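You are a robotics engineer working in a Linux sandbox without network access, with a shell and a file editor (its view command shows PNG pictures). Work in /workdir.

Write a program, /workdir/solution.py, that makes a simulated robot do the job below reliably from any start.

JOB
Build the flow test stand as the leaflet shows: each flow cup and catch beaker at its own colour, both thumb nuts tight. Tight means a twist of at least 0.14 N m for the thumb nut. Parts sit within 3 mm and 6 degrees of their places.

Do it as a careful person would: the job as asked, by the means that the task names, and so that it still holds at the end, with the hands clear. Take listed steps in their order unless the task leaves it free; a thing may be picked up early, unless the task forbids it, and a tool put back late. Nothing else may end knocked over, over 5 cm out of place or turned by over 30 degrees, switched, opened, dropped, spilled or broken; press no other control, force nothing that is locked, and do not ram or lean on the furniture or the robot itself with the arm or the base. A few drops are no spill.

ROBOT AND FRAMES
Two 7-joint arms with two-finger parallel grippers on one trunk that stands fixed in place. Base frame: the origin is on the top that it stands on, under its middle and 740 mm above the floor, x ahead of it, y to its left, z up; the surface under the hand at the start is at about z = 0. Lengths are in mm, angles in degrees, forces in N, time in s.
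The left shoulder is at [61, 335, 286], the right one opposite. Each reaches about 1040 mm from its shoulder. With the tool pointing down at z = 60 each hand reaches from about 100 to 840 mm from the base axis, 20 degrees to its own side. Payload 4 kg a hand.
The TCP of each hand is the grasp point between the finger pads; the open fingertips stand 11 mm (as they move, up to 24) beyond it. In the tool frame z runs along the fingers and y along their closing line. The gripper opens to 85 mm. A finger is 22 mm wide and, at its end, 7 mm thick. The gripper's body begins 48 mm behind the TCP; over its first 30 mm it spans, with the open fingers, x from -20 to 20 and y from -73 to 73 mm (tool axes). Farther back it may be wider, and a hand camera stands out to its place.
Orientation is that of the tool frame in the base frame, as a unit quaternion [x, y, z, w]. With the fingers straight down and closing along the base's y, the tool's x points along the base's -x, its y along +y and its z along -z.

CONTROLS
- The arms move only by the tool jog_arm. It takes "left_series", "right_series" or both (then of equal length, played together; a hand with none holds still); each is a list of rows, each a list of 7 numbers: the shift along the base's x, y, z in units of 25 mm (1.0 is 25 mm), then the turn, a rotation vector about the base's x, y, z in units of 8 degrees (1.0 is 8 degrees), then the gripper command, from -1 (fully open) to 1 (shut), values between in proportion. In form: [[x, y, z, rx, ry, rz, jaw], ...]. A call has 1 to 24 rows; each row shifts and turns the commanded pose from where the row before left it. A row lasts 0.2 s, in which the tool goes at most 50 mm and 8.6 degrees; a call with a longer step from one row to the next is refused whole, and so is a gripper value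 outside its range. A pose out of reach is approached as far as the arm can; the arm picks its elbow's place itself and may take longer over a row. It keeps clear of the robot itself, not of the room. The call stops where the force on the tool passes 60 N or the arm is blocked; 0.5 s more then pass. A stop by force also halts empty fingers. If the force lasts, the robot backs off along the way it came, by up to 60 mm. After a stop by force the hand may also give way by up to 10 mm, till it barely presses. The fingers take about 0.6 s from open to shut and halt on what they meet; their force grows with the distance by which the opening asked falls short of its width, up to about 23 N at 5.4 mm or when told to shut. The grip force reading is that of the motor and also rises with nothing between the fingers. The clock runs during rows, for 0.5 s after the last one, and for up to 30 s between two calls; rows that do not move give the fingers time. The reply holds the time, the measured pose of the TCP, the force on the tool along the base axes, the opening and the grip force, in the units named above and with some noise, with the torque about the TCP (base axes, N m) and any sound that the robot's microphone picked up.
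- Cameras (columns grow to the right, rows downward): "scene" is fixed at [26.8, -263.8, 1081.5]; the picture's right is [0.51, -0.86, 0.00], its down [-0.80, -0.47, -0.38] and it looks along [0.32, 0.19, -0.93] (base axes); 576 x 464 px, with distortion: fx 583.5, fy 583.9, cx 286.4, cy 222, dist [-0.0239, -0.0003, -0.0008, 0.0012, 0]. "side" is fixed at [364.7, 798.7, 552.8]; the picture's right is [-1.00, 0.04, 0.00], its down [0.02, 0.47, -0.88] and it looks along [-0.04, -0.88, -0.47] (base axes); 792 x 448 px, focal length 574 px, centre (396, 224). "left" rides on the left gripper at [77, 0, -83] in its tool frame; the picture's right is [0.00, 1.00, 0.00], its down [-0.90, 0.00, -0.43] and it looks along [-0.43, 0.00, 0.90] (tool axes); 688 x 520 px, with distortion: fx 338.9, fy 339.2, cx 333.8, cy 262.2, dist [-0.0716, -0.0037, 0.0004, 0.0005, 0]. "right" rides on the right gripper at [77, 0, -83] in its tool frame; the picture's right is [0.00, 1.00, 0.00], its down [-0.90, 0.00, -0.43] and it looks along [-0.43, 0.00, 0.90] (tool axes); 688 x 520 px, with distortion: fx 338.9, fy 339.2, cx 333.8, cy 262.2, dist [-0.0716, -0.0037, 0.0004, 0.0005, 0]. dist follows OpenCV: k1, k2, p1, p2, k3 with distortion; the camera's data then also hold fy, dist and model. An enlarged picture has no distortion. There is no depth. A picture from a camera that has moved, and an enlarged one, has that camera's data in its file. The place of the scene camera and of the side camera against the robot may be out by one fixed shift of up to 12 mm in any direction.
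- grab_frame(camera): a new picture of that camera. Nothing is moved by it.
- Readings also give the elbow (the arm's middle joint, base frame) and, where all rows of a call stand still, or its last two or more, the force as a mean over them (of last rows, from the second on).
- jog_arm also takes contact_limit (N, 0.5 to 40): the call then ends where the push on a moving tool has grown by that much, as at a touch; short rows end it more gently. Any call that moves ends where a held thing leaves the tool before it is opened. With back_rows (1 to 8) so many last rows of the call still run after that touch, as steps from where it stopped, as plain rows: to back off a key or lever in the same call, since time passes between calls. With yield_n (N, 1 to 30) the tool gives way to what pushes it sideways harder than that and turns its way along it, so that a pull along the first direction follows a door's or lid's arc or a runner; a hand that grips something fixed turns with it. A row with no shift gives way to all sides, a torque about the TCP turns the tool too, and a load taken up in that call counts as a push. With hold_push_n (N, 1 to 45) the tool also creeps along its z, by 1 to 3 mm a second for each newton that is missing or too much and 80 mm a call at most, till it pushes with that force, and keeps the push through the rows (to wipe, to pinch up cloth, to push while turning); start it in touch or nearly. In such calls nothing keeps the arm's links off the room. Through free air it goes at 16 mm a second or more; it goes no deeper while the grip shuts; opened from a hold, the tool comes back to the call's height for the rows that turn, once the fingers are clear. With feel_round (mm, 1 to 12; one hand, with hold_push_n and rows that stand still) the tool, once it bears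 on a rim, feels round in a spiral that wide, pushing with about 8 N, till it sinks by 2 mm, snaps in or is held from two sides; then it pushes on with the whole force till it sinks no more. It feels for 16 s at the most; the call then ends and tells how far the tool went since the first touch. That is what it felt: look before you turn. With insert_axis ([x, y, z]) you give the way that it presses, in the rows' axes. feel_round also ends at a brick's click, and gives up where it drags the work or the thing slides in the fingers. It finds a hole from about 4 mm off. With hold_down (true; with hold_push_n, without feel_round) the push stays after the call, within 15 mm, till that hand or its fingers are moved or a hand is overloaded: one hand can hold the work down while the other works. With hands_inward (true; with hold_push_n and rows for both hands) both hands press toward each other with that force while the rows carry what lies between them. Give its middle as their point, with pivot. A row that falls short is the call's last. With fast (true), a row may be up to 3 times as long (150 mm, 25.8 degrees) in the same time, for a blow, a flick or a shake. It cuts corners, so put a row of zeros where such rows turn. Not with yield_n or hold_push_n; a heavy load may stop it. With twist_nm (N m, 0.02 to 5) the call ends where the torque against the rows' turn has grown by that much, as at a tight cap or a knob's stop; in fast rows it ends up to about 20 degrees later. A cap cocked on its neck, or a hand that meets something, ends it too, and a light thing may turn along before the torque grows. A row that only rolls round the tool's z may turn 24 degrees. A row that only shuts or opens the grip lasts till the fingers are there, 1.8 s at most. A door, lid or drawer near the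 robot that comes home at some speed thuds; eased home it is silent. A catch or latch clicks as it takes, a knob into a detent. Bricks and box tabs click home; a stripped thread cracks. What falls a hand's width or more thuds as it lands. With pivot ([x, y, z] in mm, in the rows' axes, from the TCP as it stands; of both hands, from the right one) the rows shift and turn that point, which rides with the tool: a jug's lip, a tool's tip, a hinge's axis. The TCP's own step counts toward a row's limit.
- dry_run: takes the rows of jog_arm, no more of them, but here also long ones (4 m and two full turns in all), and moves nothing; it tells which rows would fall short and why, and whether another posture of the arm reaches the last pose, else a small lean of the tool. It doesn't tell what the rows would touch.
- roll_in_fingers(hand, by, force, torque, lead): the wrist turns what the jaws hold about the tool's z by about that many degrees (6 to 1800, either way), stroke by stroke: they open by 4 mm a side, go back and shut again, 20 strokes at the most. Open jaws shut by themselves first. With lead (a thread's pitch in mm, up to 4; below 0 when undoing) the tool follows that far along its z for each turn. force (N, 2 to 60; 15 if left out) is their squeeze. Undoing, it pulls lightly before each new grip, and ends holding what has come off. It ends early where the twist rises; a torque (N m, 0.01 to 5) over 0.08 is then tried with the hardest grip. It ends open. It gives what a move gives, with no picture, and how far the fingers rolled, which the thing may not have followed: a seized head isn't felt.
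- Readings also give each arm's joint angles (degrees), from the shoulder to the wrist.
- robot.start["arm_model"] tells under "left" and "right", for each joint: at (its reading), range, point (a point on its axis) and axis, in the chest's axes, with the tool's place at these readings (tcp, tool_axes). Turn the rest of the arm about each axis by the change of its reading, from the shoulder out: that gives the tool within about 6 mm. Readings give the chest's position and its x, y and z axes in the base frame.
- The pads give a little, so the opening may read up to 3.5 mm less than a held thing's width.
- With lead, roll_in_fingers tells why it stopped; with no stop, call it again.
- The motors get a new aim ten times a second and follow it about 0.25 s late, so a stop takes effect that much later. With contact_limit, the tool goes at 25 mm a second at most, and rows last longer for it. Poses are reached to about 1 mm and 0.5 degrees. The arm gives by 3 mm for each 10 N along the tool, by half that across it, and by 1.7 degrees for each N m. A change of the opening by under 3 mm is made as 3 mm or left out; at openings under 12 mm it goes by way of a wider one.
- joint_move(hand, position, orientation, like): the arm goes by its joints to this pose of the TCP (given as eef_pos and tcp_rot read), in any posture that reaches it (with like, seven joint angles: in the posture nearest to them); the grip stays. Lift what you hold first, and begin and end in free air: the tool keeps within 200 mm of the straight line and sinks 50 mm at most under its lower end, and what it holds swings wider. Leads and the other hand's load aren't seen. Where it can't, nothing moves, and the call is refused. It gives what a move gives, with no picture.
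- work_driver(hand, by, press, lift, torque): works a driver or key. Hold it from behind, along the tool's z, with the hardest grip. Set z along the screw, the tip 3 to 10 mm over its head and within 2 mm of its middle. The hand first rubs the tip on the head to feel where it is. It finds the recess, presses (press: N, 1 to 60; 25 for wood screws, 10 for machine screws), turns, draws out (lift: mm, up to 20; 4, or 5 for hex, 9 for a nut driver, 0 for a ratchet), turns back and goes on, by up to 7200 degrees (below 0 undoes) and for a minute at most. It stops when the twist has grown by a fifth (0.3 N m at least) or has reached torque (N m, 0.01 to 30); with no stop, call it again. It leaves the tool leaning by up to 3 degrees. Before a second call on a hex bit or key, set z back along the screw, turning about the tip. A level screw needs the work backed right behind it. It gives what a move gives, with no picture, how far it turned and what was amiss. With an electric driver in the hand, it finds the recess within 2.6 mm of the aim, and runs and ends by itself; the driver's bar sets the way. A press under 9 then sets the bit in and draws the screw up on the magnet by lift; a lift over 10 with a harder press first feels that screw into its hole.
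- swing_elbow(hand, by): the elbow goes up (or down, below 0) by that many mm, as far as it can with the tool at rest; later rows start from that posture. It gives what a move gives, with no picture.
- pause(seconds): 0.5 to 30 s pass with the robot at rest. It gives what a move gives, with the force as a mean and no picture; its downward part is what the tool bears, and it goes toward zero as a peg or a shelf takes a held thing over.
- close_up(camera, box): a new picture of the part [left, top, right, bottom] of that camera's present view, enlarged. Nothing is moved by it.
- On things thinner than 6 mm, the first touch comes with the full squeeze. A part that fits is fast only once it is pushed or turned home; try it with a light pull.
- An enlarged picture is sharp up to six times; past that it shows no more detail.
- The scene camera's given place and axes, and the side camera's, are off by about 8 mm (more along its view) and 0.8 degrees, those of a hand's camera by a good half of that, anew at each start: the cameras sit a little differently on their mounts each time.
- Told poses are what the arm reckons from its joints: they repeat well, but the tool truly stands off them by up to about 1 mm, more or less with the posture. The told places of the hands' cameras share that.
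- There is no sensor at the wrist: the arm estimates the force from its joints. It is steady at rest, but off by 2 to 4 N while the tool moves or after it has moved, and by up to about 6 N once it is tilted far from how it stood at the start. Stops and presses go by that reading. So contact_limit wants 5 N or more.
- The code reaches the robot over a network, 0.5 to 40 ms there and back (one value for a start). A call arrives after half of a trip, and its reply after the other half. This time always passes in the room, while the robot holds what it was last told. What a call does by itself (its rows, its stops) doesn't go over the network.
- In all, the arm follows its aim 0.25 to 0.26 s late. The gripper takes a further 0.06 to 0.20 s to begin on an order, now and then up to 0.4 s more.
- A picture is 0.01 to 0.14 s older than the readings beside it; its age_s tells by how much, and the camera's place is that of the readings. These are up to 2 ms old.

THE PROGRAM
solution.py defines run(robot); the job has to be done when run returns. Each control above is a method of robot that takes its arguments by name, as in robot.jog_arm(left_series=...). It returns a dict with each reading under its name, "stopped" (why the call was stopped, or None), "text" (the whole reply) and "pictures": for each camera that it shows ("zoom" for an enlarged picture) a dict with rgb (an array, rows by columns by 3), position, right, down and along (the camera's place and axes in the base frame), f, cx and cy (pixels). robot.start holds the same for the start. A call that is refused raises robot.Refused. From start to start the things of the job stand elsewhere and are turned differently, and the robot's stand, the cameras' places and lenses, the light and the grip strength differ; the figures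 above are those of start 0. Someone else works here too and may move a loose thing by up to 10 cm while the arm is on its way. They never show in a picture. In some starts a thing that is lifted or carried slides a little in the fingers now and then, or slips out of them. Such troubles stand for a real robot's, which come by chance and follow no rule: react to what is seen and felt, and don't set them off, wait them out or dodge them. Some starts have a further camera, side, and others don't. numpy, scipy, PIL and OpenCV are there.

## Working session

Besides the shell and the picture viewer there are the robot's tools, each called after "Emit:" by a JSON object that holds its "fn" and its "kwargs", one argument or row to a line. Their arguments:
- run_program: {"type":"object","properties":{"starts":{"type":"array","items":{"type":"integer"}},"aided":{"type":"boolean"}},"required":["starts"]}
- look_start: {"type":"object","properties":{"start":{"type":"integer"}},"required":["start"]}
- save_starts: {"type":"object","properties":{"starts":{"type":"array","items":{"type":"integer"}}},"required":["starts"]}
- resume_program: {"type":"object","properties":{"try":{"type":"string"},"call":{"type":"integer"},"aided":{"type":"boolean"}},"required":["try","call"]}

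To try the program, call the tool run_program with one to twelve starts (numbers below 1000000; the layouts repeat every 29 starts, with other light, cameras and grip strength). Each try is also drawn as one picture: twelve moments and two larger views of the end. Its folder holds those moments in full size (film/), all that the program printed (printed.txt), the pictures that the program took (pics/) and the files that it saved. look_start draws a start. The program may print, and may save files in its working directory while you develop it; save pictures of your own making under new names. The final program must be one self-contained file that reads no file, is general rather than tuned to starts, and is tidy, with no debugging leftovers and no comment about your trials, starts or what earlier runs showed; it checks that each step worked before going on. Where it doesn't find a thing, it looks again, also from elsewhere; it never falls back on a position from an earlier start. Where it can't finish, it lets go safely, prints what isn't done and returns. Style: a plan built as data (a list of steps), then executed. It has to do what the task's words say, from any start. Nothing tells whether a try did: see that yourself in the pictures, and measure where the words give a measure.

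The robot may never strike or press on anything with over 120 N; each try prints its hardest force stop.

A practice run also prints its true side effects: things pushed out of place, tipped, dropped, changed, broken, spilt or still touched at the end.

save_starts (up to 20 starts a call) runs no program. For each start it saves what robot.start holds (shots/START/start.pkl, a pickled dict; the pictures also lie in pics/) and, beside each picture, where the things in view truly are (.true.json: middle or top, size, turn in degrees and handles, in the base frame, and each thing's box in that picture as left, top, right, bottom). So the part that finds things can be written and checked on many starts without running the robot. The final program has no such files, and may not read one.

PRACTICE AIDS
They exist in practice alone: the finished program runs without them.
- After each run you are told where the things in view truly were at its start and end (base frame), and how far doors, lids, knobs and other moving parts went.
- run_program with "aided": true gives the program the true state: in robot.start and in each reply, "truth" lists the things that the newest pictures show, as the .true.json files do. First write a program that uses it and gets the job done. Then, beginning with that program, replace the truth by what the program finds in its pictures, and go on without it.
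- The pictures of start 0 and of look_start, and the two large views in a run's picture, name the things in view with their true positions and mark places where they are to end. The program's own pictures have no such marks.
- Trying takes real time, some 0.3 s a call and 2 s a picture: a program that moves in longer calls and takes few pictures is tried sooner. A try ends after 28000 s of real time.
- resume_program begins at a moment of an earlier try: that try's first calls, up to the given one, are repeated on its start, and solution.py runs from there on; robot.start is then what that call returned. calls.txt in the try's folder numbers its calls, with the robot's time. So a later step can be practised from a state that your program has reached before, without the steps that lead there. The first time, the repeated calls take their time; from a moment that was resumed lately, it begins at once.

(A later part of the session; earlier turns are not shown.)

```bash
cd /workdir && cat src/a_*.py src/b_*.py src/c_*.py
```

```text
"""Builds the flow test stand from its loose parts.

Every part and fixture is modelled as a few boxes and turned solids. The same models serve to find
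the parts in the pictures of the hand cameras and to keep the arms clear of everything. PLAN lists
the steps of the leaflet; run() works through it and checks each step before it begins the next.
Lengths are in mm and angles in degrees. A pose is a 4 x 4 matrix in the robot's base frame.
"""
from collections import Counter, namedtuple
from contextlib import suppress
from dataclasses import dataclass
from functools import lru_cache
from itertools import islice, product

import cv2
import numpy as np
from scipy import ndimage
from scipy.optimize import least_squares
from scipy.sparse.csgraph import dijkstra
from scipy.spatial.transform import Rotation


# ---------------------------------------------------------------------------------------------
# Poses and solids
# ---------------------------------------------------------------------------------------------

X, Y, Z = np.eye(3)


def frame(rotation=np.eye(3), position=(0, 0, 0)):
    """Poses from rotations and positions; both broadcast."""
    rotation, position = np.asarray(rotation, float), np.asarray(position, float)
    pose = np.zeros(np.broadcast_shapes(rotation.shape[:-2], position.shape[:-1]) + (4, 4))
    pose[..., :3, :3], pose[..., :3, 3], pose[..., 3, 3] = rotation, position, 1
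    return pose


def shift(offset):
    return frame(position=offset)


def turn(axis, degrees):
    """Poses that turn about a unit axis through the origin; both broadcast."""
    skew = np.cross(np.eye(3), np.asarray(axis, float)[..., None, :])
    angle = np.radians(np.asarray(degrees, float))[..., None, None]
    return frame(np.eye(3) + np.sin(angle) * skew + (1 - np.cos(angle)) * skew @ skew)


def inverse(pose):
    back = np.swapaxes(pose[..., :3, :3], -1, -2)
    return frame(back, -(back @ pose[..., :3, 3:])[..., 0])


def apply(pose, points):
    """Points (n x 3) carried by a pose, or by each pose of a stack."""
    return points @ np.swapaxes(pose[..., :3, :3], -1, -2) + pose[..., None, :3, 3]


def displaced(pose, motion):
    """The pose shifted by motion[:3] and turned about its own origin by the rotation vector motion[3:]."""
    return frame(Rotation.from_rotvec(motion[3:], degrees=True).as_matrix() @ pose[:3, :3], pose[:3, 3] + motion[:3])


def motion_between(start, end):
    """The motion with which displaced() takes one pose to another."""
    turned = Rotation.from_matrix(end[:3, :3] @ start[:3, :3].T).as_rotvec(degrees=True)
    return np.concatenate([end[:3, 3] - start[:3, 3], turned])


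def norm(vectors):
    return np.sqrt(np.einsum("...i,...i->...", vectors, vectors))


def unit(vectors):
    return vectors / np.maximum(norm(vectors), 1e-9)[..., None]


def angle_between(a, b):
    return np.degrees(np.arccos(np.clip(np.sum(unit(a) * unit(b), -1), -1, 1)))


def spread(low, high, step):
    """Evenly spaced values from low to high, at most a step apart."""
    return np.linspace(low, high, int(np.ceil(abs(high - low) / step - 1e-6)) + 1)


def middles(low, high, step):
    """The middles of equal pieces from low to high, each at most a step long."""
    ends = spread(low, high, step)
    return (ends[1:] + ends[:-1]) / 2 if len(ends) > 1 else ends


def grid(*values):
    return np.stack(np.meshgrid(*values, indexing="ij"), -1).reshape(-1, len(values))


def within(columns, corners, margin):
    """The indices of the points, given as three rows of coordinates, that are near the box around the corners."""
    low, high = corners.min(0) - margin, corners.max(0) + margin
    near = np.flatnonzero((columns[1] >= low[1]) & (columns[1] <= high[1]))
    for axis in (0, 2):
        values = columns[axis][near]
        near = near[(values >= low[axis]) & (values <= high[axis])]
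    return near


class Box:
    """A box, given by its ranges in x, y and z."""

    def __init__(self, x, y, z):
        self.low, self.high = np.sort(np.array([x, y, z], float)).T
        self.corners = grid(*zip(self.low, self.high))

    def distance(self, points):
        beyond = np.maximum(self.low - points, points - self.high)
        deepest = np.maximum(np.maximum(beyond[..., 0], beyond[..., 1]), beyond[..., 2])
        return norm(np.maximum(beyond, 0)) + np.minimum(deepest, 0)

    def skin(self, step):
        points = grid(*(spread(low, high, step) for low, high in zip(self.low, self.high)))
        return points[((points == self.low) | (points == self.high)).any(1) & (self.distance(points) < 1e-6)]

    def spheres(self):
        """Rows of centre and radius that fill the box."""
        radius = min(self.high - self.low) / 2
        centres = grid(*(spread(low + radius, high - radius, 1.5 * radius) for low, high in zip(self.low, self.high)))
        return np.vstack([np.insert(centres, 3, radius, 1), np.insert(self.corners, 3, 0, 1)])

    def outline(self, eye, step):
        """Points on the edges of the faces that look toward the eye, and the edges' directions."""
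        points, tangents = [np.empty((0, 3))], [np.empty((0, 3))]
        for axis in np.flatnonzero(self.high - self.low > 2):
            others = [i for i in range(3) if i != axis]
            for corner in np.unique(self.corners[self.corners[:, axis] == self.low[axis]], axis=0):
                facing = [eye[i] < corner[i] == self.low[i] or eye[i] > corner[i] == self.high[i] for i in others]
                if any(facing):
                    along = middles(0, self.high[axis] - self.low[axis], step)
                    points.append(corner + np.outer(along, np.eye(3)[axis]))
                    tangents.append(np.tile(np.eye(3)[axis], (len(along), 1)))
        return np.vstack(points), np.vstack(tangents)


class Drilled(Box):
    """A box with upright round holes along its y axis, given as (y, radius)."""

    def __init__(self, x, y, z, holes):
        super().__init__(x, y, z)
        self.holes = holes

    def distance(self, points):
        hollows = [radius - np.hypot(points[..., 0], points[..., 1] - y) for y, radius in self.holes]
        return np.max([super().distance(points), *hollows], 0)


class Lathe:
    """A solid turned about an upright axis; its section is a polygon of (radius, z), anticlockwise."""

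    CELL, BORDER = 0.25, 6

    def __init__(self, section, at=(0, 0)):
        self.section, self.at = np.array(section, float), np.array([*at, 0.0])
        (_, bottom), (radius, top) = self.section.min(0), self.section.max(0)
        self.corners = Box((-radius, radius), (-radius, radius), (bottom, top)).corners + self.at
        self.origin = np.array([0, bottom - self.BORDER])
        self.extent = np.array([radius + self.BORDER, top + self.BORDER]) - self.origin
        filled = np.zeros(np.rint(self.extent[::-1] / self.CELL).astype(int) + 1, np.uint8)
        cv2.fillPoly(filled, [np.rint((self.section - self.origin) / self.CELL).astype(np.int32)], 1)
        inside = np.maximum(ndimage.distance_transform_edt(filled) - 1, 0)
        self.distances = (ndimage.distance_transform_edt(1 - filled) - inside) * self.CELL

    def distance(self, points):
        radius = np.hypot(points[..., 0] - self.at[0], points[..., 1] - self.at[1])
        height = points[..., 2] - self.origin[1]
        column, row = np.minimum(radius, self.extent[0]), np.clip(height, 0, self.extent[1])
        known = self.distances[(row / self.CELL + 0.5).astype(int), (column / self.CELL + 0.5).astype(int)]
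        return known + np.hypot(radius - column, height - row)

    def _points(self, radius, height, angle):
        return np.stack(np.broadcast_arrays(radius * np.cos(angle), radius * np.sin(angle), height), -1) + self.at

    def _sides(self):
        return zip(self.section, np.roll(self.section, -1, 0))

    def skin(self, step):
        rings = [a + (b - a) * share for a, b in self._sides() if max(a[0], b[0]) > 0
                 for share in spread(0, 1, step / max(norm(b - a), 1e-6))[:-1]]
        return np.vstack([self._points(r, z, middles(0, 2 * np.pi, min(1.6, step / max(r, 1)))) for r, z in rings])

    def outline(self, eye, step):
        """Points on the circular edges and on the silhouette from the eye, and their directions."""
        points, tangents = [np.empty((0, 3))], [np.empty((0, 3))]
        eye = eye - self.at
        for (r0, z0), (r1, z1) in self._sides():
            if r0 > 1:
                angle = middles(0, 2 * np.pi, step / r0)
                points.append(self._points(r0, z0, angle))
                tangents.append(np.stack([-np.sin(angle), np.cos(angle), 0 * angle], -1))
            if z1 - z0 > 2:
                cosine = (r0 + (eye[2] - z0) * (r1 - r0) / (z1 - z0)) / max(np.hypot(eye[0], eye[1]), 1e-6)
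                for side in (-1, 1) if abs(cosine) < 0.98 else ():
                    angle = np.arctan2(eye[1], eye[0]) + side * np.arccos(cosine)
                    start, end = self._points(r0, z0, angle), self._points(r1, z1, angle)
                    share = middles(0, 1, step / norm(end - start))
                    points.append(start + np.outer(share, end - start))
                    tangents.append(np.tile(unit(end - start), (len(share), 1)))
        return np.vstack(points), np.vstack(tangents)


class Balls:
    """A union of spheres."""

    def __init__(self, centres, radii):
        self.centres, self.radii = centres, radii
        self.corners = np.vstack([centres - radii[:, None], centres + radii[:, None]])

    def distance(self, points):
        return np.min([norm(points - centre) - radius for centre, radius in zip(self.centres, self.radii)], 0)


def tube(inner, outer, bottom, top, at=(0, 0)):
    return Lathe([(inner, bottom), (outer, bottom), (outer, top), (inner, top)], at)


def circle(radius, z, at=(0, 0)):
    return Lathe([(radius, z)], at)


class Shape:
    """A union of solids. Its lines are further edges that can be seen on it but take up no room."""

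    def __init__(self, *solids, lines=()):
        self.solids, self.lines = solids, tuple(lines)
        corners = np.vstack([solid.corners for solid in solids])
        self.bounds = Box(*zip(corners.min(0), corners.max(0)))

    def distance(self, points, horizon):
        """The distance of each point from the shape where that is under the horizon, else the horizon or more."""
        if len(self.solids) == 1:
            return self.solids[0].distance(points)
        distances, columns = np.full(len(points), float(horizon)), np.ascontiguousarray(points.T)
        for solid in self.solids:
            near = within(columns, solid.corners, horizon)
            if len(near):
                distances[near] = np.minimum(distances[near], solid.distance(points[near]))
        return distances

    @lru_cache(None)
    def skin(self, step):
        return np.vstack([solid.skin(step) for solid in self.solids])

    def outline(self, eye, step):
        """The edge points that the shape itself does not hide from the eye, and their directions."""
        edges = [part.outline(eye, step) for part in self.solids + self.lines]
        points, tangents = (np.vstack(column) for column in zip(*edges))
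        rays = points[:, None] + unit(eye - points)[:, None] * np.arange(1.2, 60, 1.2)[:, None]
        seen = self.distance(rays.reshape(-1, 3), 0).reshape(rays.shape[:2]).min(1) > -0.2
        return points[seen], tangents[seen]


@dataclass(eq=False)
class Thing:
    shape: Shape
    pose: np.ndarray

    @property
    def position(self):
        return self.pose[:3, 3]


def clearance(things, points, radii=0.0, horizon=30.0):
    """How far each point (or sphere) is from the nearest thing, counted up to the horizon."""
    radii = np.broadcast_to(radii, points.shape[:-1])
    gaps = np.full(radii.shape, float(horizon))
    for group in (radii <= 10, radii > 10):
        if group.any():
            centres, reach = points[group], horizon + radii[group].max()
            columns, distances = np.ascontiguousarray(centres.T), np.full(len(centres), reach)
            low, high = columns.min(1) - reach, columns.max(1) + reach
            for thing in things:
                corners = apply(thing.pose, thing.shape.bounds.corners)
                if (corners.min(0) < high).all() and (corners.max(0) > low).all():
                    near = within(columns, corners, reach)
                    local = apply(inverse(thing.pose), centres[near])
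                    distances[near] = np.minimum(distances[near], thing.shape.distance(local, reach))
            gaps[group] = np.minimum(distances - radii[group], horizon)
    return gaps


# ---------------------------------------------------------------------------------------------
# The kit. Places are given in the stand's frame: its origin lies on the table under the middle of
# the four rings, x points to the leaflet and y to the left. A part's frame has z up when built in.
# ---------------------------------------------------------------------------------------------

BOARD_TOP, BASE_TOP, BRIDGE_TOP = 9.0, 23.0, 123.0
STATIONS = {"purple": 87.0, "green": 29.0, "orange": -29.0, "blue": -87.0}
LEFT, RIGHT = 142.0, -142.0
SLOT_X, SQUARE_X, FRONT_RING_X = 44.8, -48.5, -64.4


def ring(inner, outer, height, at):
    top = BASE_TOP + height
    return Lathe([(inner, BASE_TOP), (outer, BASE_TOP), (outer, top), (inner + 1.8, top), (inner, top - 2.5)], at)


def walls(middle, half, thickness, z):
    """Four walls around a rectangular hollow."""
    (x, y), (a, b) = middle, half
    return ([Box((x + side * a, x + side * (a + thickness)), (y - b - thickness, y + b + thickness), z) for side in (-1, 1)]
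            + [Box((x - a - thickness, x + a + thickness), (y + side * b, y + side * (b + thickness)), z) for side in (-1, 1)])


def slot(side):
    z = (BASE_TOP, 38)
    return ([Box((SLOT_X + wall * 1.7, SLOT_X + wall * 6), (side * 70, side * 100.5), z) for wall in (-1, 1)]
            + [Box((SLOT_X - 6, SLOT_X + 6), (side * 100.5, side * 105), z)])


SLAB = Box((-90, 59.3), (-165, 165), (BOARD_TOP, BASE_TOP))
RINGS = {colour: ring(18.1, 22.85, 5, (0, y)) for colour, y in STATIONS.items()}
SQUARES = {colour: Box((SQUARE_X - 15, SQUARE_X + 15), (y - 15, y + 15), (BASE_TOP, BASE_TOP))
           for colour, y in STATIONS.items()}
BLACK_SEATS = [*(wall for y in (LEFT, RIGHT) for wall in walls((0, y), (20.45, 8.35), 3.9, (BASE_TOP, 38))), *slot(1), *slot(-1),
               *(ring(15.15, 19.75, 6.5, (FRONT_RING_X, y)) for y in (LEFT, RIGHT))]
BASE = Shape(SLAB, *RINGS.values(), *BLACK_SEATS, lines=SQUARES.values())

TABLE = Box((-400, 400), (-600, 600), (-40, 0))
BOARD = Box((-145, 195), (-440, 440), (0, BOARD_TOP))
HOLDER_ROW = (-89, -13, 63, 139)
HOLDERS = [*(tube(19.5, 25.5, BOARD_TOP, 41, (x, 235)) for x in HOLDER_ROW),
           *(tube(5.5, 13, BOARD_TOP, 39, (x, 315)) for x in HOLDER_ROW),
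           *(Box((108, 182), (y - 6, y + 6), (BOARD_TOP, 19)) for y in (-115, 115)),
           *(Box((-45, 95), (-390 + side * 2, -390 + side * 9), (BOARD_TOP, 24.5)) for side in (-1, 1)),
           *walls((45, -315), (21, 9), 5, (BOARD_TOP, 22)), *walls((135, -315), (21, 9), 5, (BOARD_TOP, 22))]


def furniture(stand):
    """All that stands fixed around the stand, by name."""
    def fixed(*solids, pose=frame()):
        return Thing(Shape(*solids), stand @ pose)

    return {"table": fixed(TABLE), "board": fixed(BOARD), "base": Thing(BASE, stand), "holders": fixed(*HOLDERS),
            "leaflet": fixed(Box((0, 4), (-211, 211), (-3, 310)), pose=shift((203, 0, 5)) @ turn(Y, 30)),
            "leaflet's foot": fixed(Box((203, 400), (-211, 211), (0, 4))),
            "back wall": fixed(Box((400, 500), (-700, 300), (0, 1500))),
            "sill": fixed(Box((400, 600), (300, 900), (0, 140)), Box((335, 400), (250, 900), (85, 140))),
            "right wall": fixed(Box((-700, 500), (-720, -608), (0, 1500)))}


Band = namedtuple("Band", "low high width spin cost", defaults=[0, 0])


@dataclass(eq=False)
class Kind:
    """What is known of a kind of part.

    rests: the attitudes in which it may be found, up to a turn about the vertical; it is safe in the first few.
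    bands: the stretches of its z axis where it may be gripped, with its width there along the spun y axis.
    entry: how far it is lowered from the mouth of its seat; it is let go when it is still short of home by so much.
    play: by how much it may lean when it has been let go in its seat.
    flips: the turns that leave it looking the same; a round part may also spin freely about its axis.
    painted: the solids that show its colour. A mirroring part shows it on its upper face alone.
    """
    name: str
    shape: Shape
    rests: np.ndarray
    safe_rests: int
    bands: list
    entry: float
    short: float = 0.0
    play: float = 5.0
    round: bool = True
    flips: tuple = ()
    painted: Shape = None
    mirrors: bool = False

    @property
    def is_long(self):
        return self.shape.bounds.high.max() > 90


BOX_FLIPS = (turn(Z, 180), turn(X, 180), turn(Y, 180))
BEAKER = Kind("catch beaker", Shape(Lathe([(0, -21), (17, -21), (19.9, 21), (18.4, 21), (15.3, -18), (0, -18)])),
              rests=turn(Y, [0, 86, 22, 45, 180]), safe_rests=2, bands=[Band(-4, 21, 39.5), Band(-21, -4, 36.5)], entry=5)
CUP = Kind("flow cup", Shape(Lathe([(2, -28), (3.2, -28), (3.2, -24), (19, -12), (19, 2), (23.7, 2), (23.7, 5), (19, 5),
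                                    (19, 28), (17, 28), (16, 26), (16, -12), (2, -12)])),
           rests=turn(Y, [45, 100, 0, 22, 75, 180]), safe_rests=2, bands=[Band(7, 28, 38), Band(-12, 0, 38)], entry=30)
PLUNGER = Kind("plunger", Shape(Lathe([(0, -37), (2, -37), (5, -33), (5, -29), (3, -29), (3, -7.5), (15.5, -7.5), (15.5, 1),
                                       (3, 1), (3, 19.5), (9, 19.5), (9, 37), (0, 37)])),
               rests=turn(Y, [99, 0, 20, 45, 70, 85, 114, 180]), safe_rests=1,
               bands=[Band(19.5, 37, 18), Band(-7.5, 1, 31), Band(-34.5, -29, 10, cost=1.5)], entry=42, play=10,
               painted=Shape(tube(0, 15.5, -7.5, 1), tube(0, 9, 19.5, 37), tube(0, 4, -37, -29)))
LEG = Kind("leg", Shape(Box((-20, 20), (-8, 8), (-57, 35)), tube(0, 2.75, 35, 57)),
           rests=np.array([frame(), turn(X, 90), turn(Y, 90)]), safe_rests=3,
           bands=[Band(-57, 35, 16), Band(-57, 35, 40, 90)], entry=15,
           round=False, flips=(turn(Z, 180),), painted=Shape(Box((-20, 20), (-8, 8), (-57, 35))), mirrors=True)
BRIDGE_HOLES = [*((y, 19.65) for y in STATIONS.values()), (LEFT, 3.65), (RIGHT, 3.65)]
BRIDGE = Kind("bridge", Shape(Drilled((-27, 27), (-158, 158), (-4, 4), BRIDGE_HOLES),
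                              lines=[circle(radius, 4, (0, y)) for y, radius in BRIDGE_HOLES]),
              rests=np.array([frame(), shift(10 * Z)]), safe_rests=1, bands=[Band(-4, 4, 54, 90)], entry=22,
              round=False, flips=BOX_FLIPS)
PLATE = Kind("ruled plate", Shape(Box((-1.5, 1.5), (-99.5, 99.5), (-35, 35))),
             rests=turn(Y, [0, 90]), safe_rests=0, bands=[Band(10, 35, 3, 90)], entry=15, round=False, flips=BOX_FLIPS)
NUT = Kind("thumb nut", Shape(Lathe([(3.5, -7.5), (7.7, -7.5), (7.7, -2.6), (13.2, -2.6), (13.2, 7.5), (3.5, 7.5)])),
           rests=turn(Y, [0, 90, 22, 180]), safe_rests=2, bands=[Band(-2.5, 7.5, 26.5)], entry=7, short=7)
LEVEL = Kind("level", Shape(tube(0, 14.8, -8, 8), lines=[circle(5.6, 8), circle(3.4, 8)]),
             rests=turn(Y, [0, 90, 22, 180]), safe_rests=2, bands=[Band(-8, 8, 29.5)], entry=3.5, short=3)
TIMER = Kind("sand timer", Shape(tube(0, 13, -37.5, -28.5), tube(0, 11.8, -28.5, 28.5), tube(0, 13, 28.5, 37.5)),
             rests=turn(Y, [0, 90, 20, 80]), safe_rests=2, bands=[Band(28.5, 37.5, 26), Band(-26, 26, 23.6)], entry=6.5,
             flips=(turn(X, 180),), painted=Shape(tube(0, 13, -37.5, -28.5), tube(0, 13, 28.5, 37.5)))


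@dataclass(eq=False)
class Part:
    """A loose part, with the views that show it where it is. Its pose is None while that is not known."""
    kind: Kind
    colour: str
    pose: np.ndarray = None
    last_seen: np.ndarray = None
    views: tuple = ()

    def forget(self):
        self.last_seen, self.pose, self.views = self.position, None, ()

    @property
    def shape(self):
        return self.kind.shape

    @property
    def position(self):
        return self.pose[:3, 3]


# ---------------------------------------------------------------------------------------------
# The robot's body
# ---------------------------------------------------------------------------------------------

FULL_OPENING = 85.0
JOINT_MARGIN = 7.0
POLE = Thing(Shape(tube(0, 55, 0, 1100), Box((0, 85), (-45, 45), (0, 150)), Box((-200, 700), (-500, 500), (980, 1500))),
             frame())
BEHIND_POLE = Thing(Shape(Box((-900, -50), (-250, 250), (0, 1100))), frame())


def fingertip(opening):
    """How far the fingertips stand beyond the TCP; they swing forward as they close."""
    return 24.3 - 57.15 + np.sqrt(57.15 ** 2 - (opening / 2 - 4.9) ** 2)


@lru_cache(None)
def gripper(opening):
    """The fingers and the palm, in the tool frame."""
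    half, tip = opening / 2, fingertip(opening)
    finger = [((-11, 11), (half, half + 7), (tip - 37, tip)),
              ((-8, 8), (half + 7, half + 14), (tip - 45, tip - 6)),
              ((-14, 14), (half, half + 33), (tip - 62, tip - 43)),
              ((-19, 19), (min(half + 18, 50), max(half + 32, 70)), (tip - 95, tip - 52))]
    return Shape(*(Box(x, side * np.array(y), z) for x, y, z in finger for side in (-1, 1)),
                 Box((-20, 20), (-42, 42), (-95, -48)))


@lru_cache(None)
def gripper_spheres(opening):
    """The whole hand with its camera and wrist, as rows of centre and radius in the tool frame."""
    fittings = (Box((62, 100), (-22, 22), (-122, -84)), Box((-56, -30), (-18, 18), (-127, -82)),
                Box((30, 85), (-45, 45), (-170, -130)))
    wrist = [(0, 0, z, 42) for z in range(-125, -250, -25)]
    return np.vstack([solid.spheres() for solid in gripper(opening).solids + fittings] + wrist)


class Arm:
    """Kinematics of one arm. Postures are rows of seven joint angles."""

    SWIVELS = (0, 20, -20, 45, -45)

    def __init__(self, start, side):
        model = start["arm_model"][side]
        chest = frame(np.transpose(start["chest axes"]), start["chest position"])
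        self.limits = np.array(model["range"], float).T
        self.reference = np.array(model["at"], float)
        self.points = apply(chest, np.array(model["point"]))
        self.axes = unit(np.array(model["axis"]) @ chest[:3, :3].T)
        self.tool = chest @ frame(Rotation.from_matrix(np.transpose(model["tool_axes"])).as_matrix(), model["tcp"])
        points, axes, tool = self.forward(np.zeros(7))
        self.signs = np.sign([axes[i, 1 if i % 2 else 2] for i in range(7)])
        self.straight_tool = frame(tool[:3, :3])
        self.shoulder = np.array([*points[0, :2], points[1, 2]])
        self.upper, self.fore, self.wrist = np.diff([points[1, 2], points[3, 2], points[5, 2], tool[2, 3]])
        self.column = Thing(Shape(tube(0, 56, 0, self.shoulder[2] + 55, self.shoulder[:2])), frame())

    def forward(self, postures):
        """The joints' points and axes, and the tool's pose."""
        turns = turn(self.axes, postures - self.reference)
        turns[..., :3, 3] = self.points - (turns[..., :3, :3] @ self.points[..., None])[..., 0]
        chain, points, axes = np.eye(4), [], []
        for i in range(7):
            chain = chain @ turns[..., i, :, :]
            points.append(chain[..., :3, :3] @ self.points[i] + chain[..., :3, 3])
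            axes.append(chain[..., :3, :3] @ self.axes[i])
        return np.stack(points, -2), np.stack(axes, -2), chain @ self.tool

    def follow(self, postures, goals, rounds=6):
        """The postures next to the given ones that reach the goals, as jogging finds them; NaN where none does."""
        postures = np.array(np.broadcast_to(postures, goals.shape[:-2] + (7,)))
        for _ in range(rounds):
            points, axes, tool = self.forward(postures)
            twist = np.cross(tool[..., :3, :3], goals[..., :3, :3], axis=-2).sum(-1) / 2
            error = np.concatenate([(goals - tool)[..., :3, 3] / 300, twist], -1)
            effect = np.concatenate([np.cross(axes, tool[..., None, :3, 3] - points) / 300, axes], -1)
            system = np.swapaxes(effect, -1, -2) @ effect + 1e-4 * np.eye(6)
            step = np.degrees(effect @ np.linalg.solve(system, error[..., None]))[..., 0]
            postures += step / np.maximum(abs(step).max(-1, keepdims=True) / 20, 1)
        return np.where((norm(error) < 0.01)[..., None], postures, np.nan)

    def rough_postures(self, goals):
        """Elbow-up postures for each goal, over the swivels and both ways of the wrist, good to a few degrees."""
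        goals = goals[..., None, :, :]
        span = goals[..., :3, 3] - self.wrist * goals[..., :3, 2] - self.shoulder
        swivel = np.radians(self.SWIVELS)
        with np.errstate(invalid="ignore"):
            elbow = np.arccos((norm(span) ** 2 - self.upper ** 2 - self.fore ** 2) / (2 * self.upper * self.fore))
            ahead, aside = (self.fore * np.sin(elbow) * part(swivel) for part in (np.cos, np.sin))
            radial = np.sqrt(span[..., 0] ** 2 + span[..., 1] ** 2 - aside ** 2)
        lean = np.arctan2(radial, span[..., 2]) - np.arctan2(ahead, self.upper + self.fore * np.cos(elbow))
        heading = np.arctan2(span[..., 1], span[..., 0]) - np.arctan2(aside, radial)
        arm = np.degrees(np.broadcast_arrays(heading, lean, swivel, elbow))
        forearm = turn(Z, arm[0]) @ turn(Y, arm[1]) @ turn(Z, arm[2]) @ turn(Y, arm[3])
        rest = inverse(forearm) @ goals @ self.straight_tool.T
        wrist = np.degrees([np.arctan2(rest[..., 1, 2], rest[..., 0, 2]), np.arccos(np.clip(rest[..., 2, 2], -1, 1)),
                            np.arctan2(rest[..., 2, 1], -rest[..., 2, 0])])
        flipped = [wrist[0] + 180, -wrist[1], wrist[2] + 180]
        angles = np.concatenate([np.stack([*arm, *way], -1) for way in (wrist, flipped)], -2)
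        return (angles * self.signs + 180) % 360 - 180

    def margin(self, postures):
        """How far postures are from the joints' limits and from a stretched elbow or wrist."""
        room = np.minimum(postures - self.limits[0], self.limits[1] - postures).min(-1)
        return np.nan_to_num(np.minimum(room, abs(postures[..., [3, 5]]).min(-1) - 8), nan=-180)

    def link_spheres(self, postures):
        """Centres and radii of spheres along the upper arm, the forearm and the wrist."""
        points, _, tool = self.forward(postures)
        stations = [points[..., 1, :], points[..., 3, :], points[..., 5, :], tool[..., :3, 3] - 250 * tool[..., :3, 2]]
        links = [(0, np.linspace(0.4, 1, 7), 56), (1, np.linspace(0.12, 1, 8), 52), (2, [0.5, 1], 46)]
        centres = [stations[i] + (stations[i + 1] - stations[i]) * share for i, shares, _ in links for share in shares]
        return np.stack(centres, -2), np.array([radius for _, shares, radius in links for _ in shares], float)
```

```bash
cd /workdir && cat src/d_*.py src/e_*.py
```

```text
# ---------------------------------------------------------------------------------------------
# Pictures
# ---------------------------------------------------------------------------------------------

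TINTS = {"purple": (125, 70, 150), "green": (45, 125, 85), "orange": (215, 105, 45), "blue": (60, 125, 180),
         "white": (205, 200, 190), "black": (55, 55, 55), "wood": (190, 160, 110)}


class View:
    """A picture and its camera. The hand that carries the camera tells its place best, and hides part of it."""

    def __init__(self, picture, hand=None):
        self.rgb, self.hand = picture["rgb"], hand
        axes = np.column_stack([picture["right"], picture["down"], picture["along"]])
        self.told = frame(Rotation.from_matrix(axes).as_matrix(), picture["position"])
        if hand:
            self.told = frame((self.told @ inverse(hand.told_camera))[:3, :3], hand.pose[:3, 3]) @ hand.told_camera
        self.focal = np.array([picture["f"], picture.get("fy", picture["f"])])
        self.centre = np.array([picture["cx"], picture["cy"]]) - 0.5
        self.distortion = picture.get("dist", np.zeros(5))
        self.size = np.array(self.rgb.shape[1::-1])
        self.fingers = hand.fingers() if hand else None
        self.mask = None

    @property
    def pose(self):
        return self.told @ self.hand.mount if self.hand else self.told

    @property
    def eye(self):
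        return self.pose[:3, 3]

    @property
    def hidden(self):
        """Which pixels the hand's own fingers cover, as its camera is now known to sit."""
        if self.mask is None or self.mask[0] is not self.hand.mount:
            self.mask = self.hand.mount, self.covered_by([self.fingers], 1.0)
        return self.mask[1]

    def move(self, motion):
        """Takes the picture to have been made from a pose that differs by this much."""
        self.told, self.fingers = motion @ self.told, Thing(self.fingers.shape, motion @ self.fingers.pose)

    def lens(self, local):
        """The pixels of points in the camera's frame; points behind it land far outside the picture."""
        depth = np.maximum(local[..., 2], 1e-3)
        x, y = local[..., 0] / depth, local[..., 1] / depth
        k1, k2, p1, p2, k3 = (float(k) for k in self.distortion)
        r2 = np.minimum(x * x + y * y, 2.5)
        gain = 1 + r2 * (k1 + r2 * (k2 + r2 * k3)) + 2 * np.clip(p1 * y + p2 * x, -0.1, 0.1)
        return np.stack([x * gain + p2 * r2, y * gain + p1 * r2], -1) * self.focal + self.centre

    def project(self, points):
        return self.lens(apply(inverse(self.pose), points))

    def shows(self, pixels, border=0):
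        return ((pixels >= border) & (pixels <= self.size - 1 - border)).all(-1)

    def sample(self, image, pixels):
        """The image's values at a two-dimensional array of pixels."""
        pixels = np.clip(pixels, -9, 9999).astype(np.float32)
        return cv2.remap(image, pixels[..., 0], pixels[..., 1], cv2.INTER_LINEAR, borderMode=cv2.BORDER_REPLICATE)

    def covered_by(self, things, grow=2.0):
        """Which pixels the things cover, each solid grown by so many mm."""
        mask = np.zeros(self.rgb.shape[:2], np.uint8)
        for thing, solid in ((thing, solid) for thing in things for solid in thing.shape.solids):
            local = apply(inverse(self.pose) @ thing.pose, solid.skin(max(np.ptp(solid.corners, axis=0)) / 8))
            local = local[local[:, 2] > 8]
            if len(local):
                hull = cv2.convexHull(np.clip(self.lens(local), -4000, 4000).astype(np.int32))
                cv2.fillConvexPoly(mask, hull, 1)
                width = 2 * grow * self.focal[0] / max(np.median(local[:, 2]), 40)
                cv2.polylines(mask, [hull], True, 1, int(np.clip(width, 1, 200)))
        return mask.astype(bool)


def match_stand(view, yaws=range(-30, 31, 3)):
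    """The stand's pose that best explains a picture, with how well it does (1 at best)."""
    cell = 3.0
    xs, ys = np.arange(-105, 75, cell), np.arange(-180, 180, cell)
    points = grid(xs, ys, [BASE_TOP])
    template = np.tile(TINTS["wood"], (len(points), 1))
    paints = [("white", SLAB), *RINGS.items(), *SQUARES.items(), *(("black", seat) for seat in BLACK_SEATS)]
    for colour, solid in paints:
        template[solid.distance(points) < 0.5] = TINTS[colour]

    def stressed(rgb):
        level = np.log(cv2.GaussianBlur(rgb.astype(np.float32), (0, 0), 1.2) + 20)
        return level - 0.7 * level.mean(-1, keepdims=True)

    template = stressed(template.reshape(len(xs), len(ys), 3))
    us, vs = np.arange(-50, 800, cell), np.arange(-750, 750, cell)
    best = (0.0, frame())
    for yaw in yaws:
        pixels = view.project(apply(turn(Z, yaw), grid(us, vs, [BASE_TOP]))).reshape(len(us), len(vs), 2)
        top_view = np.where(view.shows(pixels)[..., None], view.sample(view.rgb, pixels), TINTS["wood"])
        top_view = stressed(top_view)
        scores = cv2.matchTemplate(top_view, template, cv2.TM_CCOEFF_NORMED)
        i, j = np.unravel_index(scores.argmax(), scores.shape)
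        if scores[i, j] > best[0]:
            best = (float(scores[i, j]), turn(Z, yaw) @ shift((us[i] - xs[0], vs[j] - ys[0], 0)))
    return best


# ---------------------------------------------------------------------------------------------
# Fitting a model's edges to pictures
# ---------------------------------------------------------------------------------------------

Fit = namedtuple("Fit", "pose support edges information")
FREE = (30, 30, 30, 20, 20, 20)
RESTING = (20, 20, 1.5, 2, 2, 20)


def in_sight(eyes, points, things, margin=0.8, skip=3.0):
    """Whether the line from each point to its eye is free of the things, beyond its first few mm."""
    directions, lengths = unit(eyes - points), np.minimum(norm(eyes - points) - 15, 240)
    gone, free = np.full(len(points), skip), np.ones(len(points), bool)
    for _ in range(30):
        going = np.flatnonzero(free & (gone < lengths))
        if not len(going):
            break
        gaps = clearance(things, points[going] + gone[going, None] * directions[going], 0, 25.0)
        free[going], gone[going] = gaps > margin, gone[going] + gaps + 2.5
    return free


def visible_edges(thing, view, blockers):
    """The thing's edge points and directions, in its own frame, that the view shows."""
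    step = max(norm(thing.shape.bounds.high - thing.shape.bounds.low) / 90, 2.0)
    points, tangents = thing.shape.outline(apply(inverse(thing.pose), view.eye[None])[0], step)
    placed = apply(thing.pose, points)
    pixels = view.project(placed)
    seen = view.shows(pixels, 6)
    seen[seen] = ~view.hidden[tuple(pixels[seen, ::-1].astype(int).T)]
    seen[seen] = in_sight(view.eye, placed[seen], [blocker for blocker in blockers if blocker is not thing])
    return points[seen], tangents[seen]


def find_edges(view, points, tangents, reach):
    """Looks across each edge point for an edge in the picture, within reach (mm).

    Returns how far off it lies (mm), the direction in space that this is measured along, the edge's
    contrast and the size of a pixel there.
    """
    pixels = view.project(points)
    along = unit(view.project(points + 0.3 * tangents) - pixels)
    across = along[:, ::-1] * [1, -1]
    normals = unit(np.cross(tangents, points - view.eye))
    scale = np.sum((view.project(points + normals) - pixels) * across, 1)
    normals, scale = normals * np.sign(scale)[:, None], abs(scale)
    step = np.maximum(reach * scale / 8, 0.7)
    offsets = np.arange(-13, 14) * step[:, None]
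    strip = pixels[:, None] + offsets[..., None] * across[:, None]
    slide = (along * np.clip(0.6 * scale, 1, 4)[:, None])[:, None]
    level = np.log(sum(view.sample(view.rgb, strip + side * slide).astype(np.float32) for side in (-1, 0, 1)) + 45)
    slope = norm(level[:, 4:] + 2 * (level[:, 3:-1] - level[:, 1:-3]) - level[:, :-4]) / 4
    before, peak, after = slope[:, :-2], slope[:, 1:-1], slope[:, 2:]
    fraction = np.clip(0.5 * (before - after) / np.minimum(before + after - 2 * peak, -1e-6), -0.5, 0.5)
    misses = (offsets[:, 3:-3] + fraction * step[:, None]) / scale[:, None]
    nearness = np.exp(-(misses / np.maximum(reach, 1.5 / scale)[:, None]) ** 2)
    merit = np.where((peak >= before) & (peak > after), peak / (peak + 0.25) * nearness, 0)
    best = np.arange(len(points)), merit.argmax(1)
    return misses[best], normals, np.where(merit[best] > 0, peak[best], 0), 1 / scale


def fit(thing, views, blockers=(), doubt=FREE, reaches=(5, 4, 3, 2, 1.3, 0.8), axes=np.eye(3)):
    """The pose near the thing's own at which its edges best meet those in the views.

    doubt says how far off the thing may be in shift and turn along the axes. The support of the result is
    the share of the visible edge points that are found in the pictures.
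    """
    basis = np.kron(np.eye(2), axes)
    prior = basis @ np.diag(1 / np.square(doubt)) @ basis.T
    pose, support, count, information = thing.pose, 0.0, 0, prior
    blockers = [blocker for blocker in blockers if blocker is not thing]
    for index, reach in enumerate(reaches):
        if index % 3 == 0:
            outlines = [(view, *visible_edges(Thing(thing.shape, pose), view, blockers)) for view in views]
            outlines = [outline for outline in outlines if len(outline[1]) > 5]
        if not outlines:
            return Fit(pose, 0.0, 0, prior)
        found = [find_edges(view, apply(pose, points), tangents @ pose[:3, :3].T, reach)
                 for view, points, tangents in outlines]
        misses, normals, contrast, pixel = (np.concatenate(column) for column in zip(*found))
        levers = np.vstack([points for _, points, _ in outlines]) @ pose[:3, :3].T
        effect = np.hstack([normals, np.radians(np.cross(levers, normals))])
        trust = contrast ** 2 / (contrast ** 2 + 0.06 ** 2) / (0.3 + pixel) ** 2
        drift, motion = motion_between(thing.pose, pose), np.zeros(6)
        for _ in range(4):
            left = (misses - effect @ motion) / np.maximum(0.4 * reach, 0.6 * pixel)
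            weights = trust / (1 + left ** 2) ** 1.5
            information = prior + effect.T @ (weights[:, None] * effect)
            motion = np.linalg.solve(information, effect.T @ (weights * misses) - prior @ drift)
        pose = displaced(pose, motion)
        left = (misses - effect @ motion) / (0.5 + 0.7 * pixel)
        support, count = np.mean(np.clip(contrast / 0.1 - 0.4, 0, 1) * np.exp(-left ** 4)), len(misses)
    return Fit(pose, float(support), count, information)


def calibrate(hand, stand, turned, others=(), blockers=()):
    """Finds how a hand's camera truly sits. Returns the stand's pose and the least support of the turned views.

    The turned views show the base from one posture with only the wrist turned, so they share the arm's error.
    """
    yaw = np.degrees(np.arctan2(stand[1, 0], stand[0, 0]))
    views = [*turned, *others]
    slacks = [(0.15, 0.02)] * len(turned) + [(0.8, 0.06)] * len(others)
    guesses = [stand] * len(views) if others else [match_stand(view, yaw + np.arange(-3, 4, 1.5))[1] for view in views]
    for reaches in ((6, 5, 4, 3, 2, 1.3), (2, 1.3, 0.8, 0.8)):
        fits = [fit(Thing(BASE, guess), [view], blockers, (30, 30, 10, 1, 1, 5), reaches)
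                for view, guess in zip(views, guesses)]
        sightings = []
        for view, result, slack in zip(views, fits, slacks):
            if result.edges > 150 and result.support > 0.45:
                spreading = np.linalg.inv(result.information) + np.diag(np.repeat(slack, 3) ** 2)
                sightings.append((view, inverse(view.pose) @ result.pose, np.linalg.cholesky(np.linalg.inv(spreading)).T))

        def poses(unknowns):
            return displaced(frame(), unknowns[:6]), displaced(stand, np.insert(unknowns[6:], 2, [0, 0, 0]))

        def misses(unknowns):
            mount, base = poses(unknowns)
            return np.concatenate([unknowns[:6] / [10, 10, 10, 1, 1, 1]] + [
                weight @ motion_between(base, view.told @ mount @ sight) for view, sight, weight in sightings])

        hand.mount, stand = poses(least_squares(misses, np.zeros(9), loss="soft_l1").x)
        guesses = [stand] * len(views)
    return stand, min(result.support for result in fits[:len(turned)])
```

```bash
cd /workdir && cat src/f_*.py
```

```text
# ---------------------------------------------------------------------------------------------
# Finding parts: the views vote on where in space each colour is, and edge fits test the best places
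# ---------------------------------------------------------------------------------------------

# The hue and its half width (degrees) and the least strength of each colour, in the plane of log(R/G) and log(G/B).
HUES = {"green": (160, 24, 0.3), "blue": (205, 21, 0.22), "purple": (305, 27, 0.25), "red": (10, 17, 0.5),
        "orange": (41, 13, 0.68), "brass": (74, 9, 0.55), "lime": (95, 12, 0.5)}
BOARD_CHROMA, TABLE_CHROMA = (0.16, 0.29), (0.27, 0.42)
VOXEL = 4.0

Sighting = namedtuple("Sighting", "score kind colour fit views")


def ground(points):
    """The height of the table, the board or the base under points of the stand's frame."""
    return np.max([np.where((abs(points - box.corners.mean(0)) < (box.high - box.low) / 2)[..., :2].all(-1), box.high[2], 0)
                   for box in (BOARD, SLAB)], 0)


def colour_maps(view, stand, colours):
    """For each colour, how surely each pixel has it, after balancing the picture on the wood."""
    level = np.log(cv2.GaussianBlur(view.rgb, (0, 0), 0.8).astype(np.float32) + 6)
    chroma = level[..., :2] - level[..., 1:]
    wood = grid(spread(-300, 200, 12), spread(-560, 560, 12), [0.0])
    wood[:, 2] = ground(wood)
    pixels = view.project(apply(stand, wood))
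    seen = view.shows(pixels) & (wood[:, 2] < BASE_TOP)
    seen[seen] = ~view.hidden[tuple(pixels[seen, ::-1].astype(int).T)]
    if seen.sum() > 30:
        expected = np.where(wood[seen, 2:] > 0, BOARD_CHROMA, TABLE_CHROMA)
        chroma -= np.median(chroma[tuple(pixels[seen, ::-1].astype(int).T)] - expected, 0).clip(-0.2, 0.2)
    strength, hue = cv2.cartToPolar(chroma[..., 0], chroma[..., 1], angleInDegrees=True)

    def sureness(colour):
        if colour == "grey":
            return np.clip((0.27 - strength) / 0.1, 0, 1)
        middle, width, least = HUES[colour]
        return (np.clip((width - abs((hue - middle + 180) % 360 - 180)) / 4 + 0.5, 0, 1)
                * np.clip((strength - least) / 0.15 + 0.5, 0, 1))

    return [sureness(colour) for colour in colours]


class Votes:
    """For each colour, the share of the views that see it at each point above a patch of the table."""

    def __init__(self, views, stand, fixed, known, colours, area):
        self.stand, self.colours = stand, list(colours)
        (x0, y0), (x1, y1) = area
        self.floor = grid(np.arange(x0, x1, VOXEL), np.arange(y0, y1, VOXEL), [0.0])
        self.floor[:, 2] = ground(self.floor)
        self.size = (len(np.arange(x0, x1, VOXEL)), len(np.arange(y0, y1, VOXEL)))
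        heights = np.arange(0, 120, VOXEL)
        totals = np.zeros((len(heights), *self.size, len(self.colours) + 2), np.uint16)
        for view in views:
            free = ~(view.hidden | view.covered_by([fixed["leaflet"], fixed["sill"], *known]))
            wooden = free & view.covered_by([fixed["table"]], 0) & ~view.covered_by([fixed["base"], fixed["leaflet's foot"]])
            layers = [image * (wooden if colour == "grey" else free)
                      for colour, image in zip(self.colours, colour_maps(view, stand, self.colours))]
            image = (np.dstack(layers + [free, wooden]) * np.float32(255)).astype(np.uint8)
            to_camera = inverse(view.pose) @ stand
            eye = inverse(to_camera)[:3, 3]
            local = apply(to_camera, self.floor).astype(np.float32).reshape(*self.size, 3)
            steep = (norm((self.floor - eye)[:, :2]) < 1.25 * eye[2]).reshape(*self.size, 1)
            for total, height in zip(totals, heights):
                pixels = np.where(steep, view.lens(local + np.float32(height * to_camera[:3, 2])).clip(-9, 9999), -9)
                total += cv2.remap(image, pixels.astype(np.float32), None, cv2.INTER_NEAREST)
        self.totals = totals

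    def volume(self, colour):
        voters = self.totals[..., -1 if colour == "grey" else -2]
        return self.totals[..., self.colours.index(colour)] / (voters + np.float32(200))

    def candidates(self, kind, colour, most):
        """The poses at which a part best fills the colour's volume, with nothing of that colour beside it."""
        border = int(norm(kind.shape.bounds.high) / VOXEL) + 12
        volume = np.pad(self.volume(colour), ((0, 0), (border, border), (border, border)))
        reach = int(np.clip(kind.shape.bounds.high[2] / VOXEL, 1, 7))
        likely = ndimage.maximum_filter(ndimage.uniform_filter(volume[1:].max(0), 3), 2 * reach + 1) > 0.4
        cells = np.argwhere(likely[border:-border, border:-border])
        if not len(cells):
            return []
        strides, flat = np.array([volume.shape[2], 1, volume[0].size]), volume.ravel()
        origins = (cells + border) @ strides[:2]
        places, scores = self.floor[cells @ (self.size[1], 1)], []
        for rest in range(len(kind.rests)):
            scores.append(np.array([flat[origins[:, None] + filled @ strides].mean(1)
                                    - flat[origins[:, None] + empty @ strides].mean(1)
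                                    for _, filled, empty in resting_poses(kind, rest)]))
        best, found = np.max([score.max(0) for score in scores], 0), []
        for _ in range(most):
            if best.max() < 0.2:
                break
            close = norm(places - places[best.argmax()]) < 10 + 0.6 * kind.shape.bounds.high.max()
            for rest, score in enumerate(scores):
                index, cell = np.unravel_index((score * close).argmax(), score.shape)
                if score[index, cell] > 0.6 * best.max():
                    pose = self.stand @ shift(places[cell]) @ resting_poses(kind, rest)[index][0]
                    found.append((float(score[index, cell]), pose))
            best[close] = 0
        return found


def set_down(kind, rest):
    """The pose of a part that rests on the plane z = 0 with its middle over the origin."""
    return shift(-apply(frame(kind.rests[rest, :3, :3]), kind.shape.skin(3))[:, 2].min() * Z) @ kind.rests[rest]


@lru_cache(None)
def resting_poses(kind, rest):
    """For each heading of a part that rests over the origin: its pose, voxels that it colours and voxels beside it."""
    step = np.clip(np.degrees(7 / kind.shape.bounds.high.max()), 3, 30)
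    poses = []
    for pose in turn(Z, spread(0, 360, step)) @ set_down(kind, rest):
        if all(unlikeness(kind, pose, other) > step / 2 for other in poses):
            poses.append(pose)
    return [(pose, *probes(apply(pose, core(kind.painted or kind.shape, 3)), kind.mirrors)) for pose in poses]


def probes(points, only_top):
    """A sample of the voxels that points lie in, and of voxels beside them."""
    filled = np.rint(points[points[:, 2] > points[:, 2].max() - (1 if only_top else 999)] / VOXEL).astype(int)
    roof = np.full((100, 100), -1)
    np.maximum.at(roof, tuple((filled[:, :2] + 50).T), filled[:, 2])
    apart, nearest = ndimage.distance_transform_edt(roof < 0, return_indices=True)
    beside = (apart > 2.2) & (apart < 3.3)
    empty = np.column_stack([np.argwhere(beside) - 50, roof[tuple(nearest[:, beside])]])
    return [voxels[np.random.default_rng(0).permutation(len(voxels))[:count]] for voxels, count in ((filled, 130), (empty, 50))]


def unlikeness(kind, one, other):
    """By how many degrees two attitudes of a part differ, as far as that shows."""
    axes = [2] if kind.round else [0, 1, 2]
    return min(angle_between(one[:3, axes].T, (other @ flip)[:3, axes].T).max() for flip in (frame(), *kind.flips))


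def twin(kind, pose, like):
    """Of the poses in which a part looks as it does in this one, the nearest to another."""
    pose = max((pose @ flip for flip in (frame(), *kind.flips)), key=lambda pose: np.sum((pose * like)[:3, 2 * kind.round:3]))
    if kind.round:
        swing = unit(np.cross(like[:3, 2], pose[:3, 2]) + 1e-6 * like[:3, 0]) * angle_between(like[:3, 2], pose[:3, 2])
        return displaced(like, np.append((pose - like)[:3, 3], swing))
    return pose


def misfit(part, pose):
    """How far the part's farthest point is from where it would be in another pose."""
    skin = part.shape.skin(12)
    return norm(apply(part.pose, skin) - apply(twin(part.kind, pose, part.pose), skin)).max()


def best_views(views, point, count, blockers):
    """The views that show a point best, preferring those from different sides."""
    def shows(view):
        pixel = view.project(point[None])[0]
        return (view.shows(pixel, 15) and not view.hidden[int(pixel[1]), int(pixel[0])]
                and in_sight(view.eye, point[None], blockers, skip=25.0)[0])

    left, chosen = [view for view in views if shows(view)], []
    while left and len(chosen) < count:
        chosen.append(min(left, key=lambda view: norm(view.eye - point) * (1 + sum(
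            np.exp(-(angle_between(view.eye - point, other.eye - point) / 20) ** 2) for other in chosen))))
        left.remove(chosen[-1])
    return chosen


def overlap(one, other):
    """How deep two things run into each other."""
    if norm(one.position - other.position) > norm(one.shape.bounds.high) + norm(other.shape.bounds.high):
        return 0.0
    return max(-convex(a.shape).distance(apply(inverse(a.pose) @ b.pose, core(b.shape, 3)), 0).min()
               for a, b in ((one, other), (other, one)))


def rests_on(upper, lower):
    return upper.position[2] > lower.position[2] and clearance([lower], apply(upper.pose, upper.shape.skin(3))).min() < 1


@lru_cache(None)
def convex(shape):
    """The shape with its hollows filled."""
    def filled(solid):
        if not isinstance(solid, Lathe):
            return solid
        outside = solid.section[solid.section[:, 1].argmin():solid.section[:, 1].argmax() + 1]
        return Lathe([(0, outside[0, 1]), *outside, (0, outside[-1, 1])], solid.at[:2])

    return Shape(*map(filled, shape.solids))


@lru_cache(None)
def core(shape, step):
    """Points throughout the shape and its hollows."""
    points = grid(*(middles(low, high, step) for low, high in zip(shape.bounds.low, shape.bounds.high)))
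    return points[convex(shape).distance(points, 1) < -1]


def look_alikes(kind, pose):
    """Poses that are easily taken for this one: end for end, slid along a long part, or tipped another way."""
    body = (kind.painted if kind.mirrors else kind.shape).bounds
    middle, size = (body.low + body.high) / 2, body.high - body.low
    others = []
    if unlikeness(kind, frame(), turn(X, 180)) > 90:
        across = min(np.eye(3)[:2], key=lambda axis: abs(pose[2, :3] @ axis))
        others.append(pose @ shift(middle) @ turn(across, 180) @ shift(-middle))
    if not kind.round and abs(pose[2, size.argmax()]) < 0.5:
        others += [start @ shift(slide * np.eye(3)[size.argmax()]) for start in (pose, *others)
                   for slide in (-45, -30, -15, 15, 30, 45)]
    if kind.round and pose[2, 2] < 0.99 and size.max() < 1.5 * size.min():
        attitudes = [frame(), *(turn(Z, spread(0, 300, 60))[:, None] @ turn(Y, [45, 90])).reshape(-1, 4, 4)]
        others += [shift(pose[:3, 3]) @ attitude for attitude in attitudes]
    return others


def sight(kind, pose, views, blockers):
    """Fits a part that rests near a pose. The support falls where it would float, sink in or stand on its head."""
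    result = fit(Thing(kind.shape, pose), views, blockers, (8, 8, 4, 12, 12, 12), (5, 4, 3, 2, 1.3, 1))
    gap = clearance(blockers, apply(result.pose, kind.shape.skin(4))).min()
    odd = 0.04 * np.clip(abs(gap) - 2, 0, 8) + 0.05 * (kind.round and unlikeness(kind, result.pose, frame()) > 125)
    return result._replace(support=result.support - odd if result.edges > 20 * len(views[:2]) else 0.0)


def best_look_alike(kind, result, views, blockers):
    """The best fit among a fit and those of its look-alikes. Of two that fit alike, the one with more edges wins."""
    def merit(result):
        return result.support + 0.15 * np.log(result.edges + 1)

    for _ in range(2):
        best = max([result, *(sight(kind, pose, views, blockers) for pose in look_alikes(kind, result.pose))], key=merit)
        if merit(best) < merit(result) + 0.01:
            break
        result = best
    return result


def settled(kind, pose, things):
    """The pose made upright if it nearly is, and set down on what it nearly rests on."""
    pose = min((pose @ flip for flip in (frame(), *kind.flips)), key=lambda pose: -round(pose[2, 2], 2))
    if kind.round:
        pose = pose @ turn(Z, np.degrees(np.arctan2(-pose[2, 1], -pose[2, 0])))
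    for axis in pose[:3, :3].T[2 if kind.round else 0:]:
        axis = axis * np.sign(axis[2])
        if 0.01 < angle_between(axis, Z) < (6 if kind.round else 2):
            pose = displaced(pose, np.append([0, 0, 0], unit(np.cross(axis, Z)) * angle_between(axis, Z)))
    lifts = np.arange(-3, 3.1, 0.5)
    touching = clearance(things, apply(pose, kind.shape.skin(4)) + lifts[:, None, None] * Z).min(1) < 0
    return shift(lifts[touching.argmin()] * Z) @ pose if touching[0] and not touching[-1] else pose


def sand_down(timer, views):
    """The pose of a timer, turned end for end where it lies with the warm colour of the sand in its upper bulb."""
    bulbs = apply(timer.pose, np.outer([-25, -22, -19, 25, 22, 19], Z))
    colours = np.log([view.sample(view.rgb, view.project(bulbs).reshape(2, 3, 2)) + 6.0 for view in views])
    lower, upper = np.median(colours[..., 0] - colours[..., 2], (0, 2))
    return timer.pose @ turn(X, 180 * (upper > lower and timer.pose[2, 2] < 0.5))


def find_parts(missing, views, stand, fixed, known, area):
    """Looks for the missing parts in the views and gives a pose to each that is found."""
    wanted = Counter((part.kind, part.colour) for part in missing)
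    votes = Votes(views, stand, fixed, known, {colour for _, colour in wanted}, area)
    blockers, sightings = [*fixed.values(), *known], []
    for (kind, colour), count in wanted.items():
        for fill, pose in votes.candidates(kind, colour, count + 3):
            nearby = best_views(views, pose[:3, 3], 5, [fixed["leaflet"], *known])
            if len(nearby) > 1:
                result = sight(kind, pose, nearby, blockers)
                sightings.append(Sighting(result.support + 0.5 * fill, kind, colour, result, nearby))
    found = []
    for score, kind, colour, result, nearby in sorted(sightings, key=lambda sighting: -sighting.score):
        takers = [part for part in missing if (part.kind, part.colour) == (kind, colour) and part.pose is None]
        if takers and score > 0.4 and all(overlap(Thing(kind.shape, result.pose), other) < 3 for other in found):
            best = best_look_alike(kind, result, nearby, blockers)
            if score - result.support + best.support > 0.6:
                part = takers[0]
                part.pose, part.views = settled(kind, best.pose, blockers), nearby
                if kind is TIMER:
                    part.pose = sand_down(part, nearby)
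                found.append(part)
```

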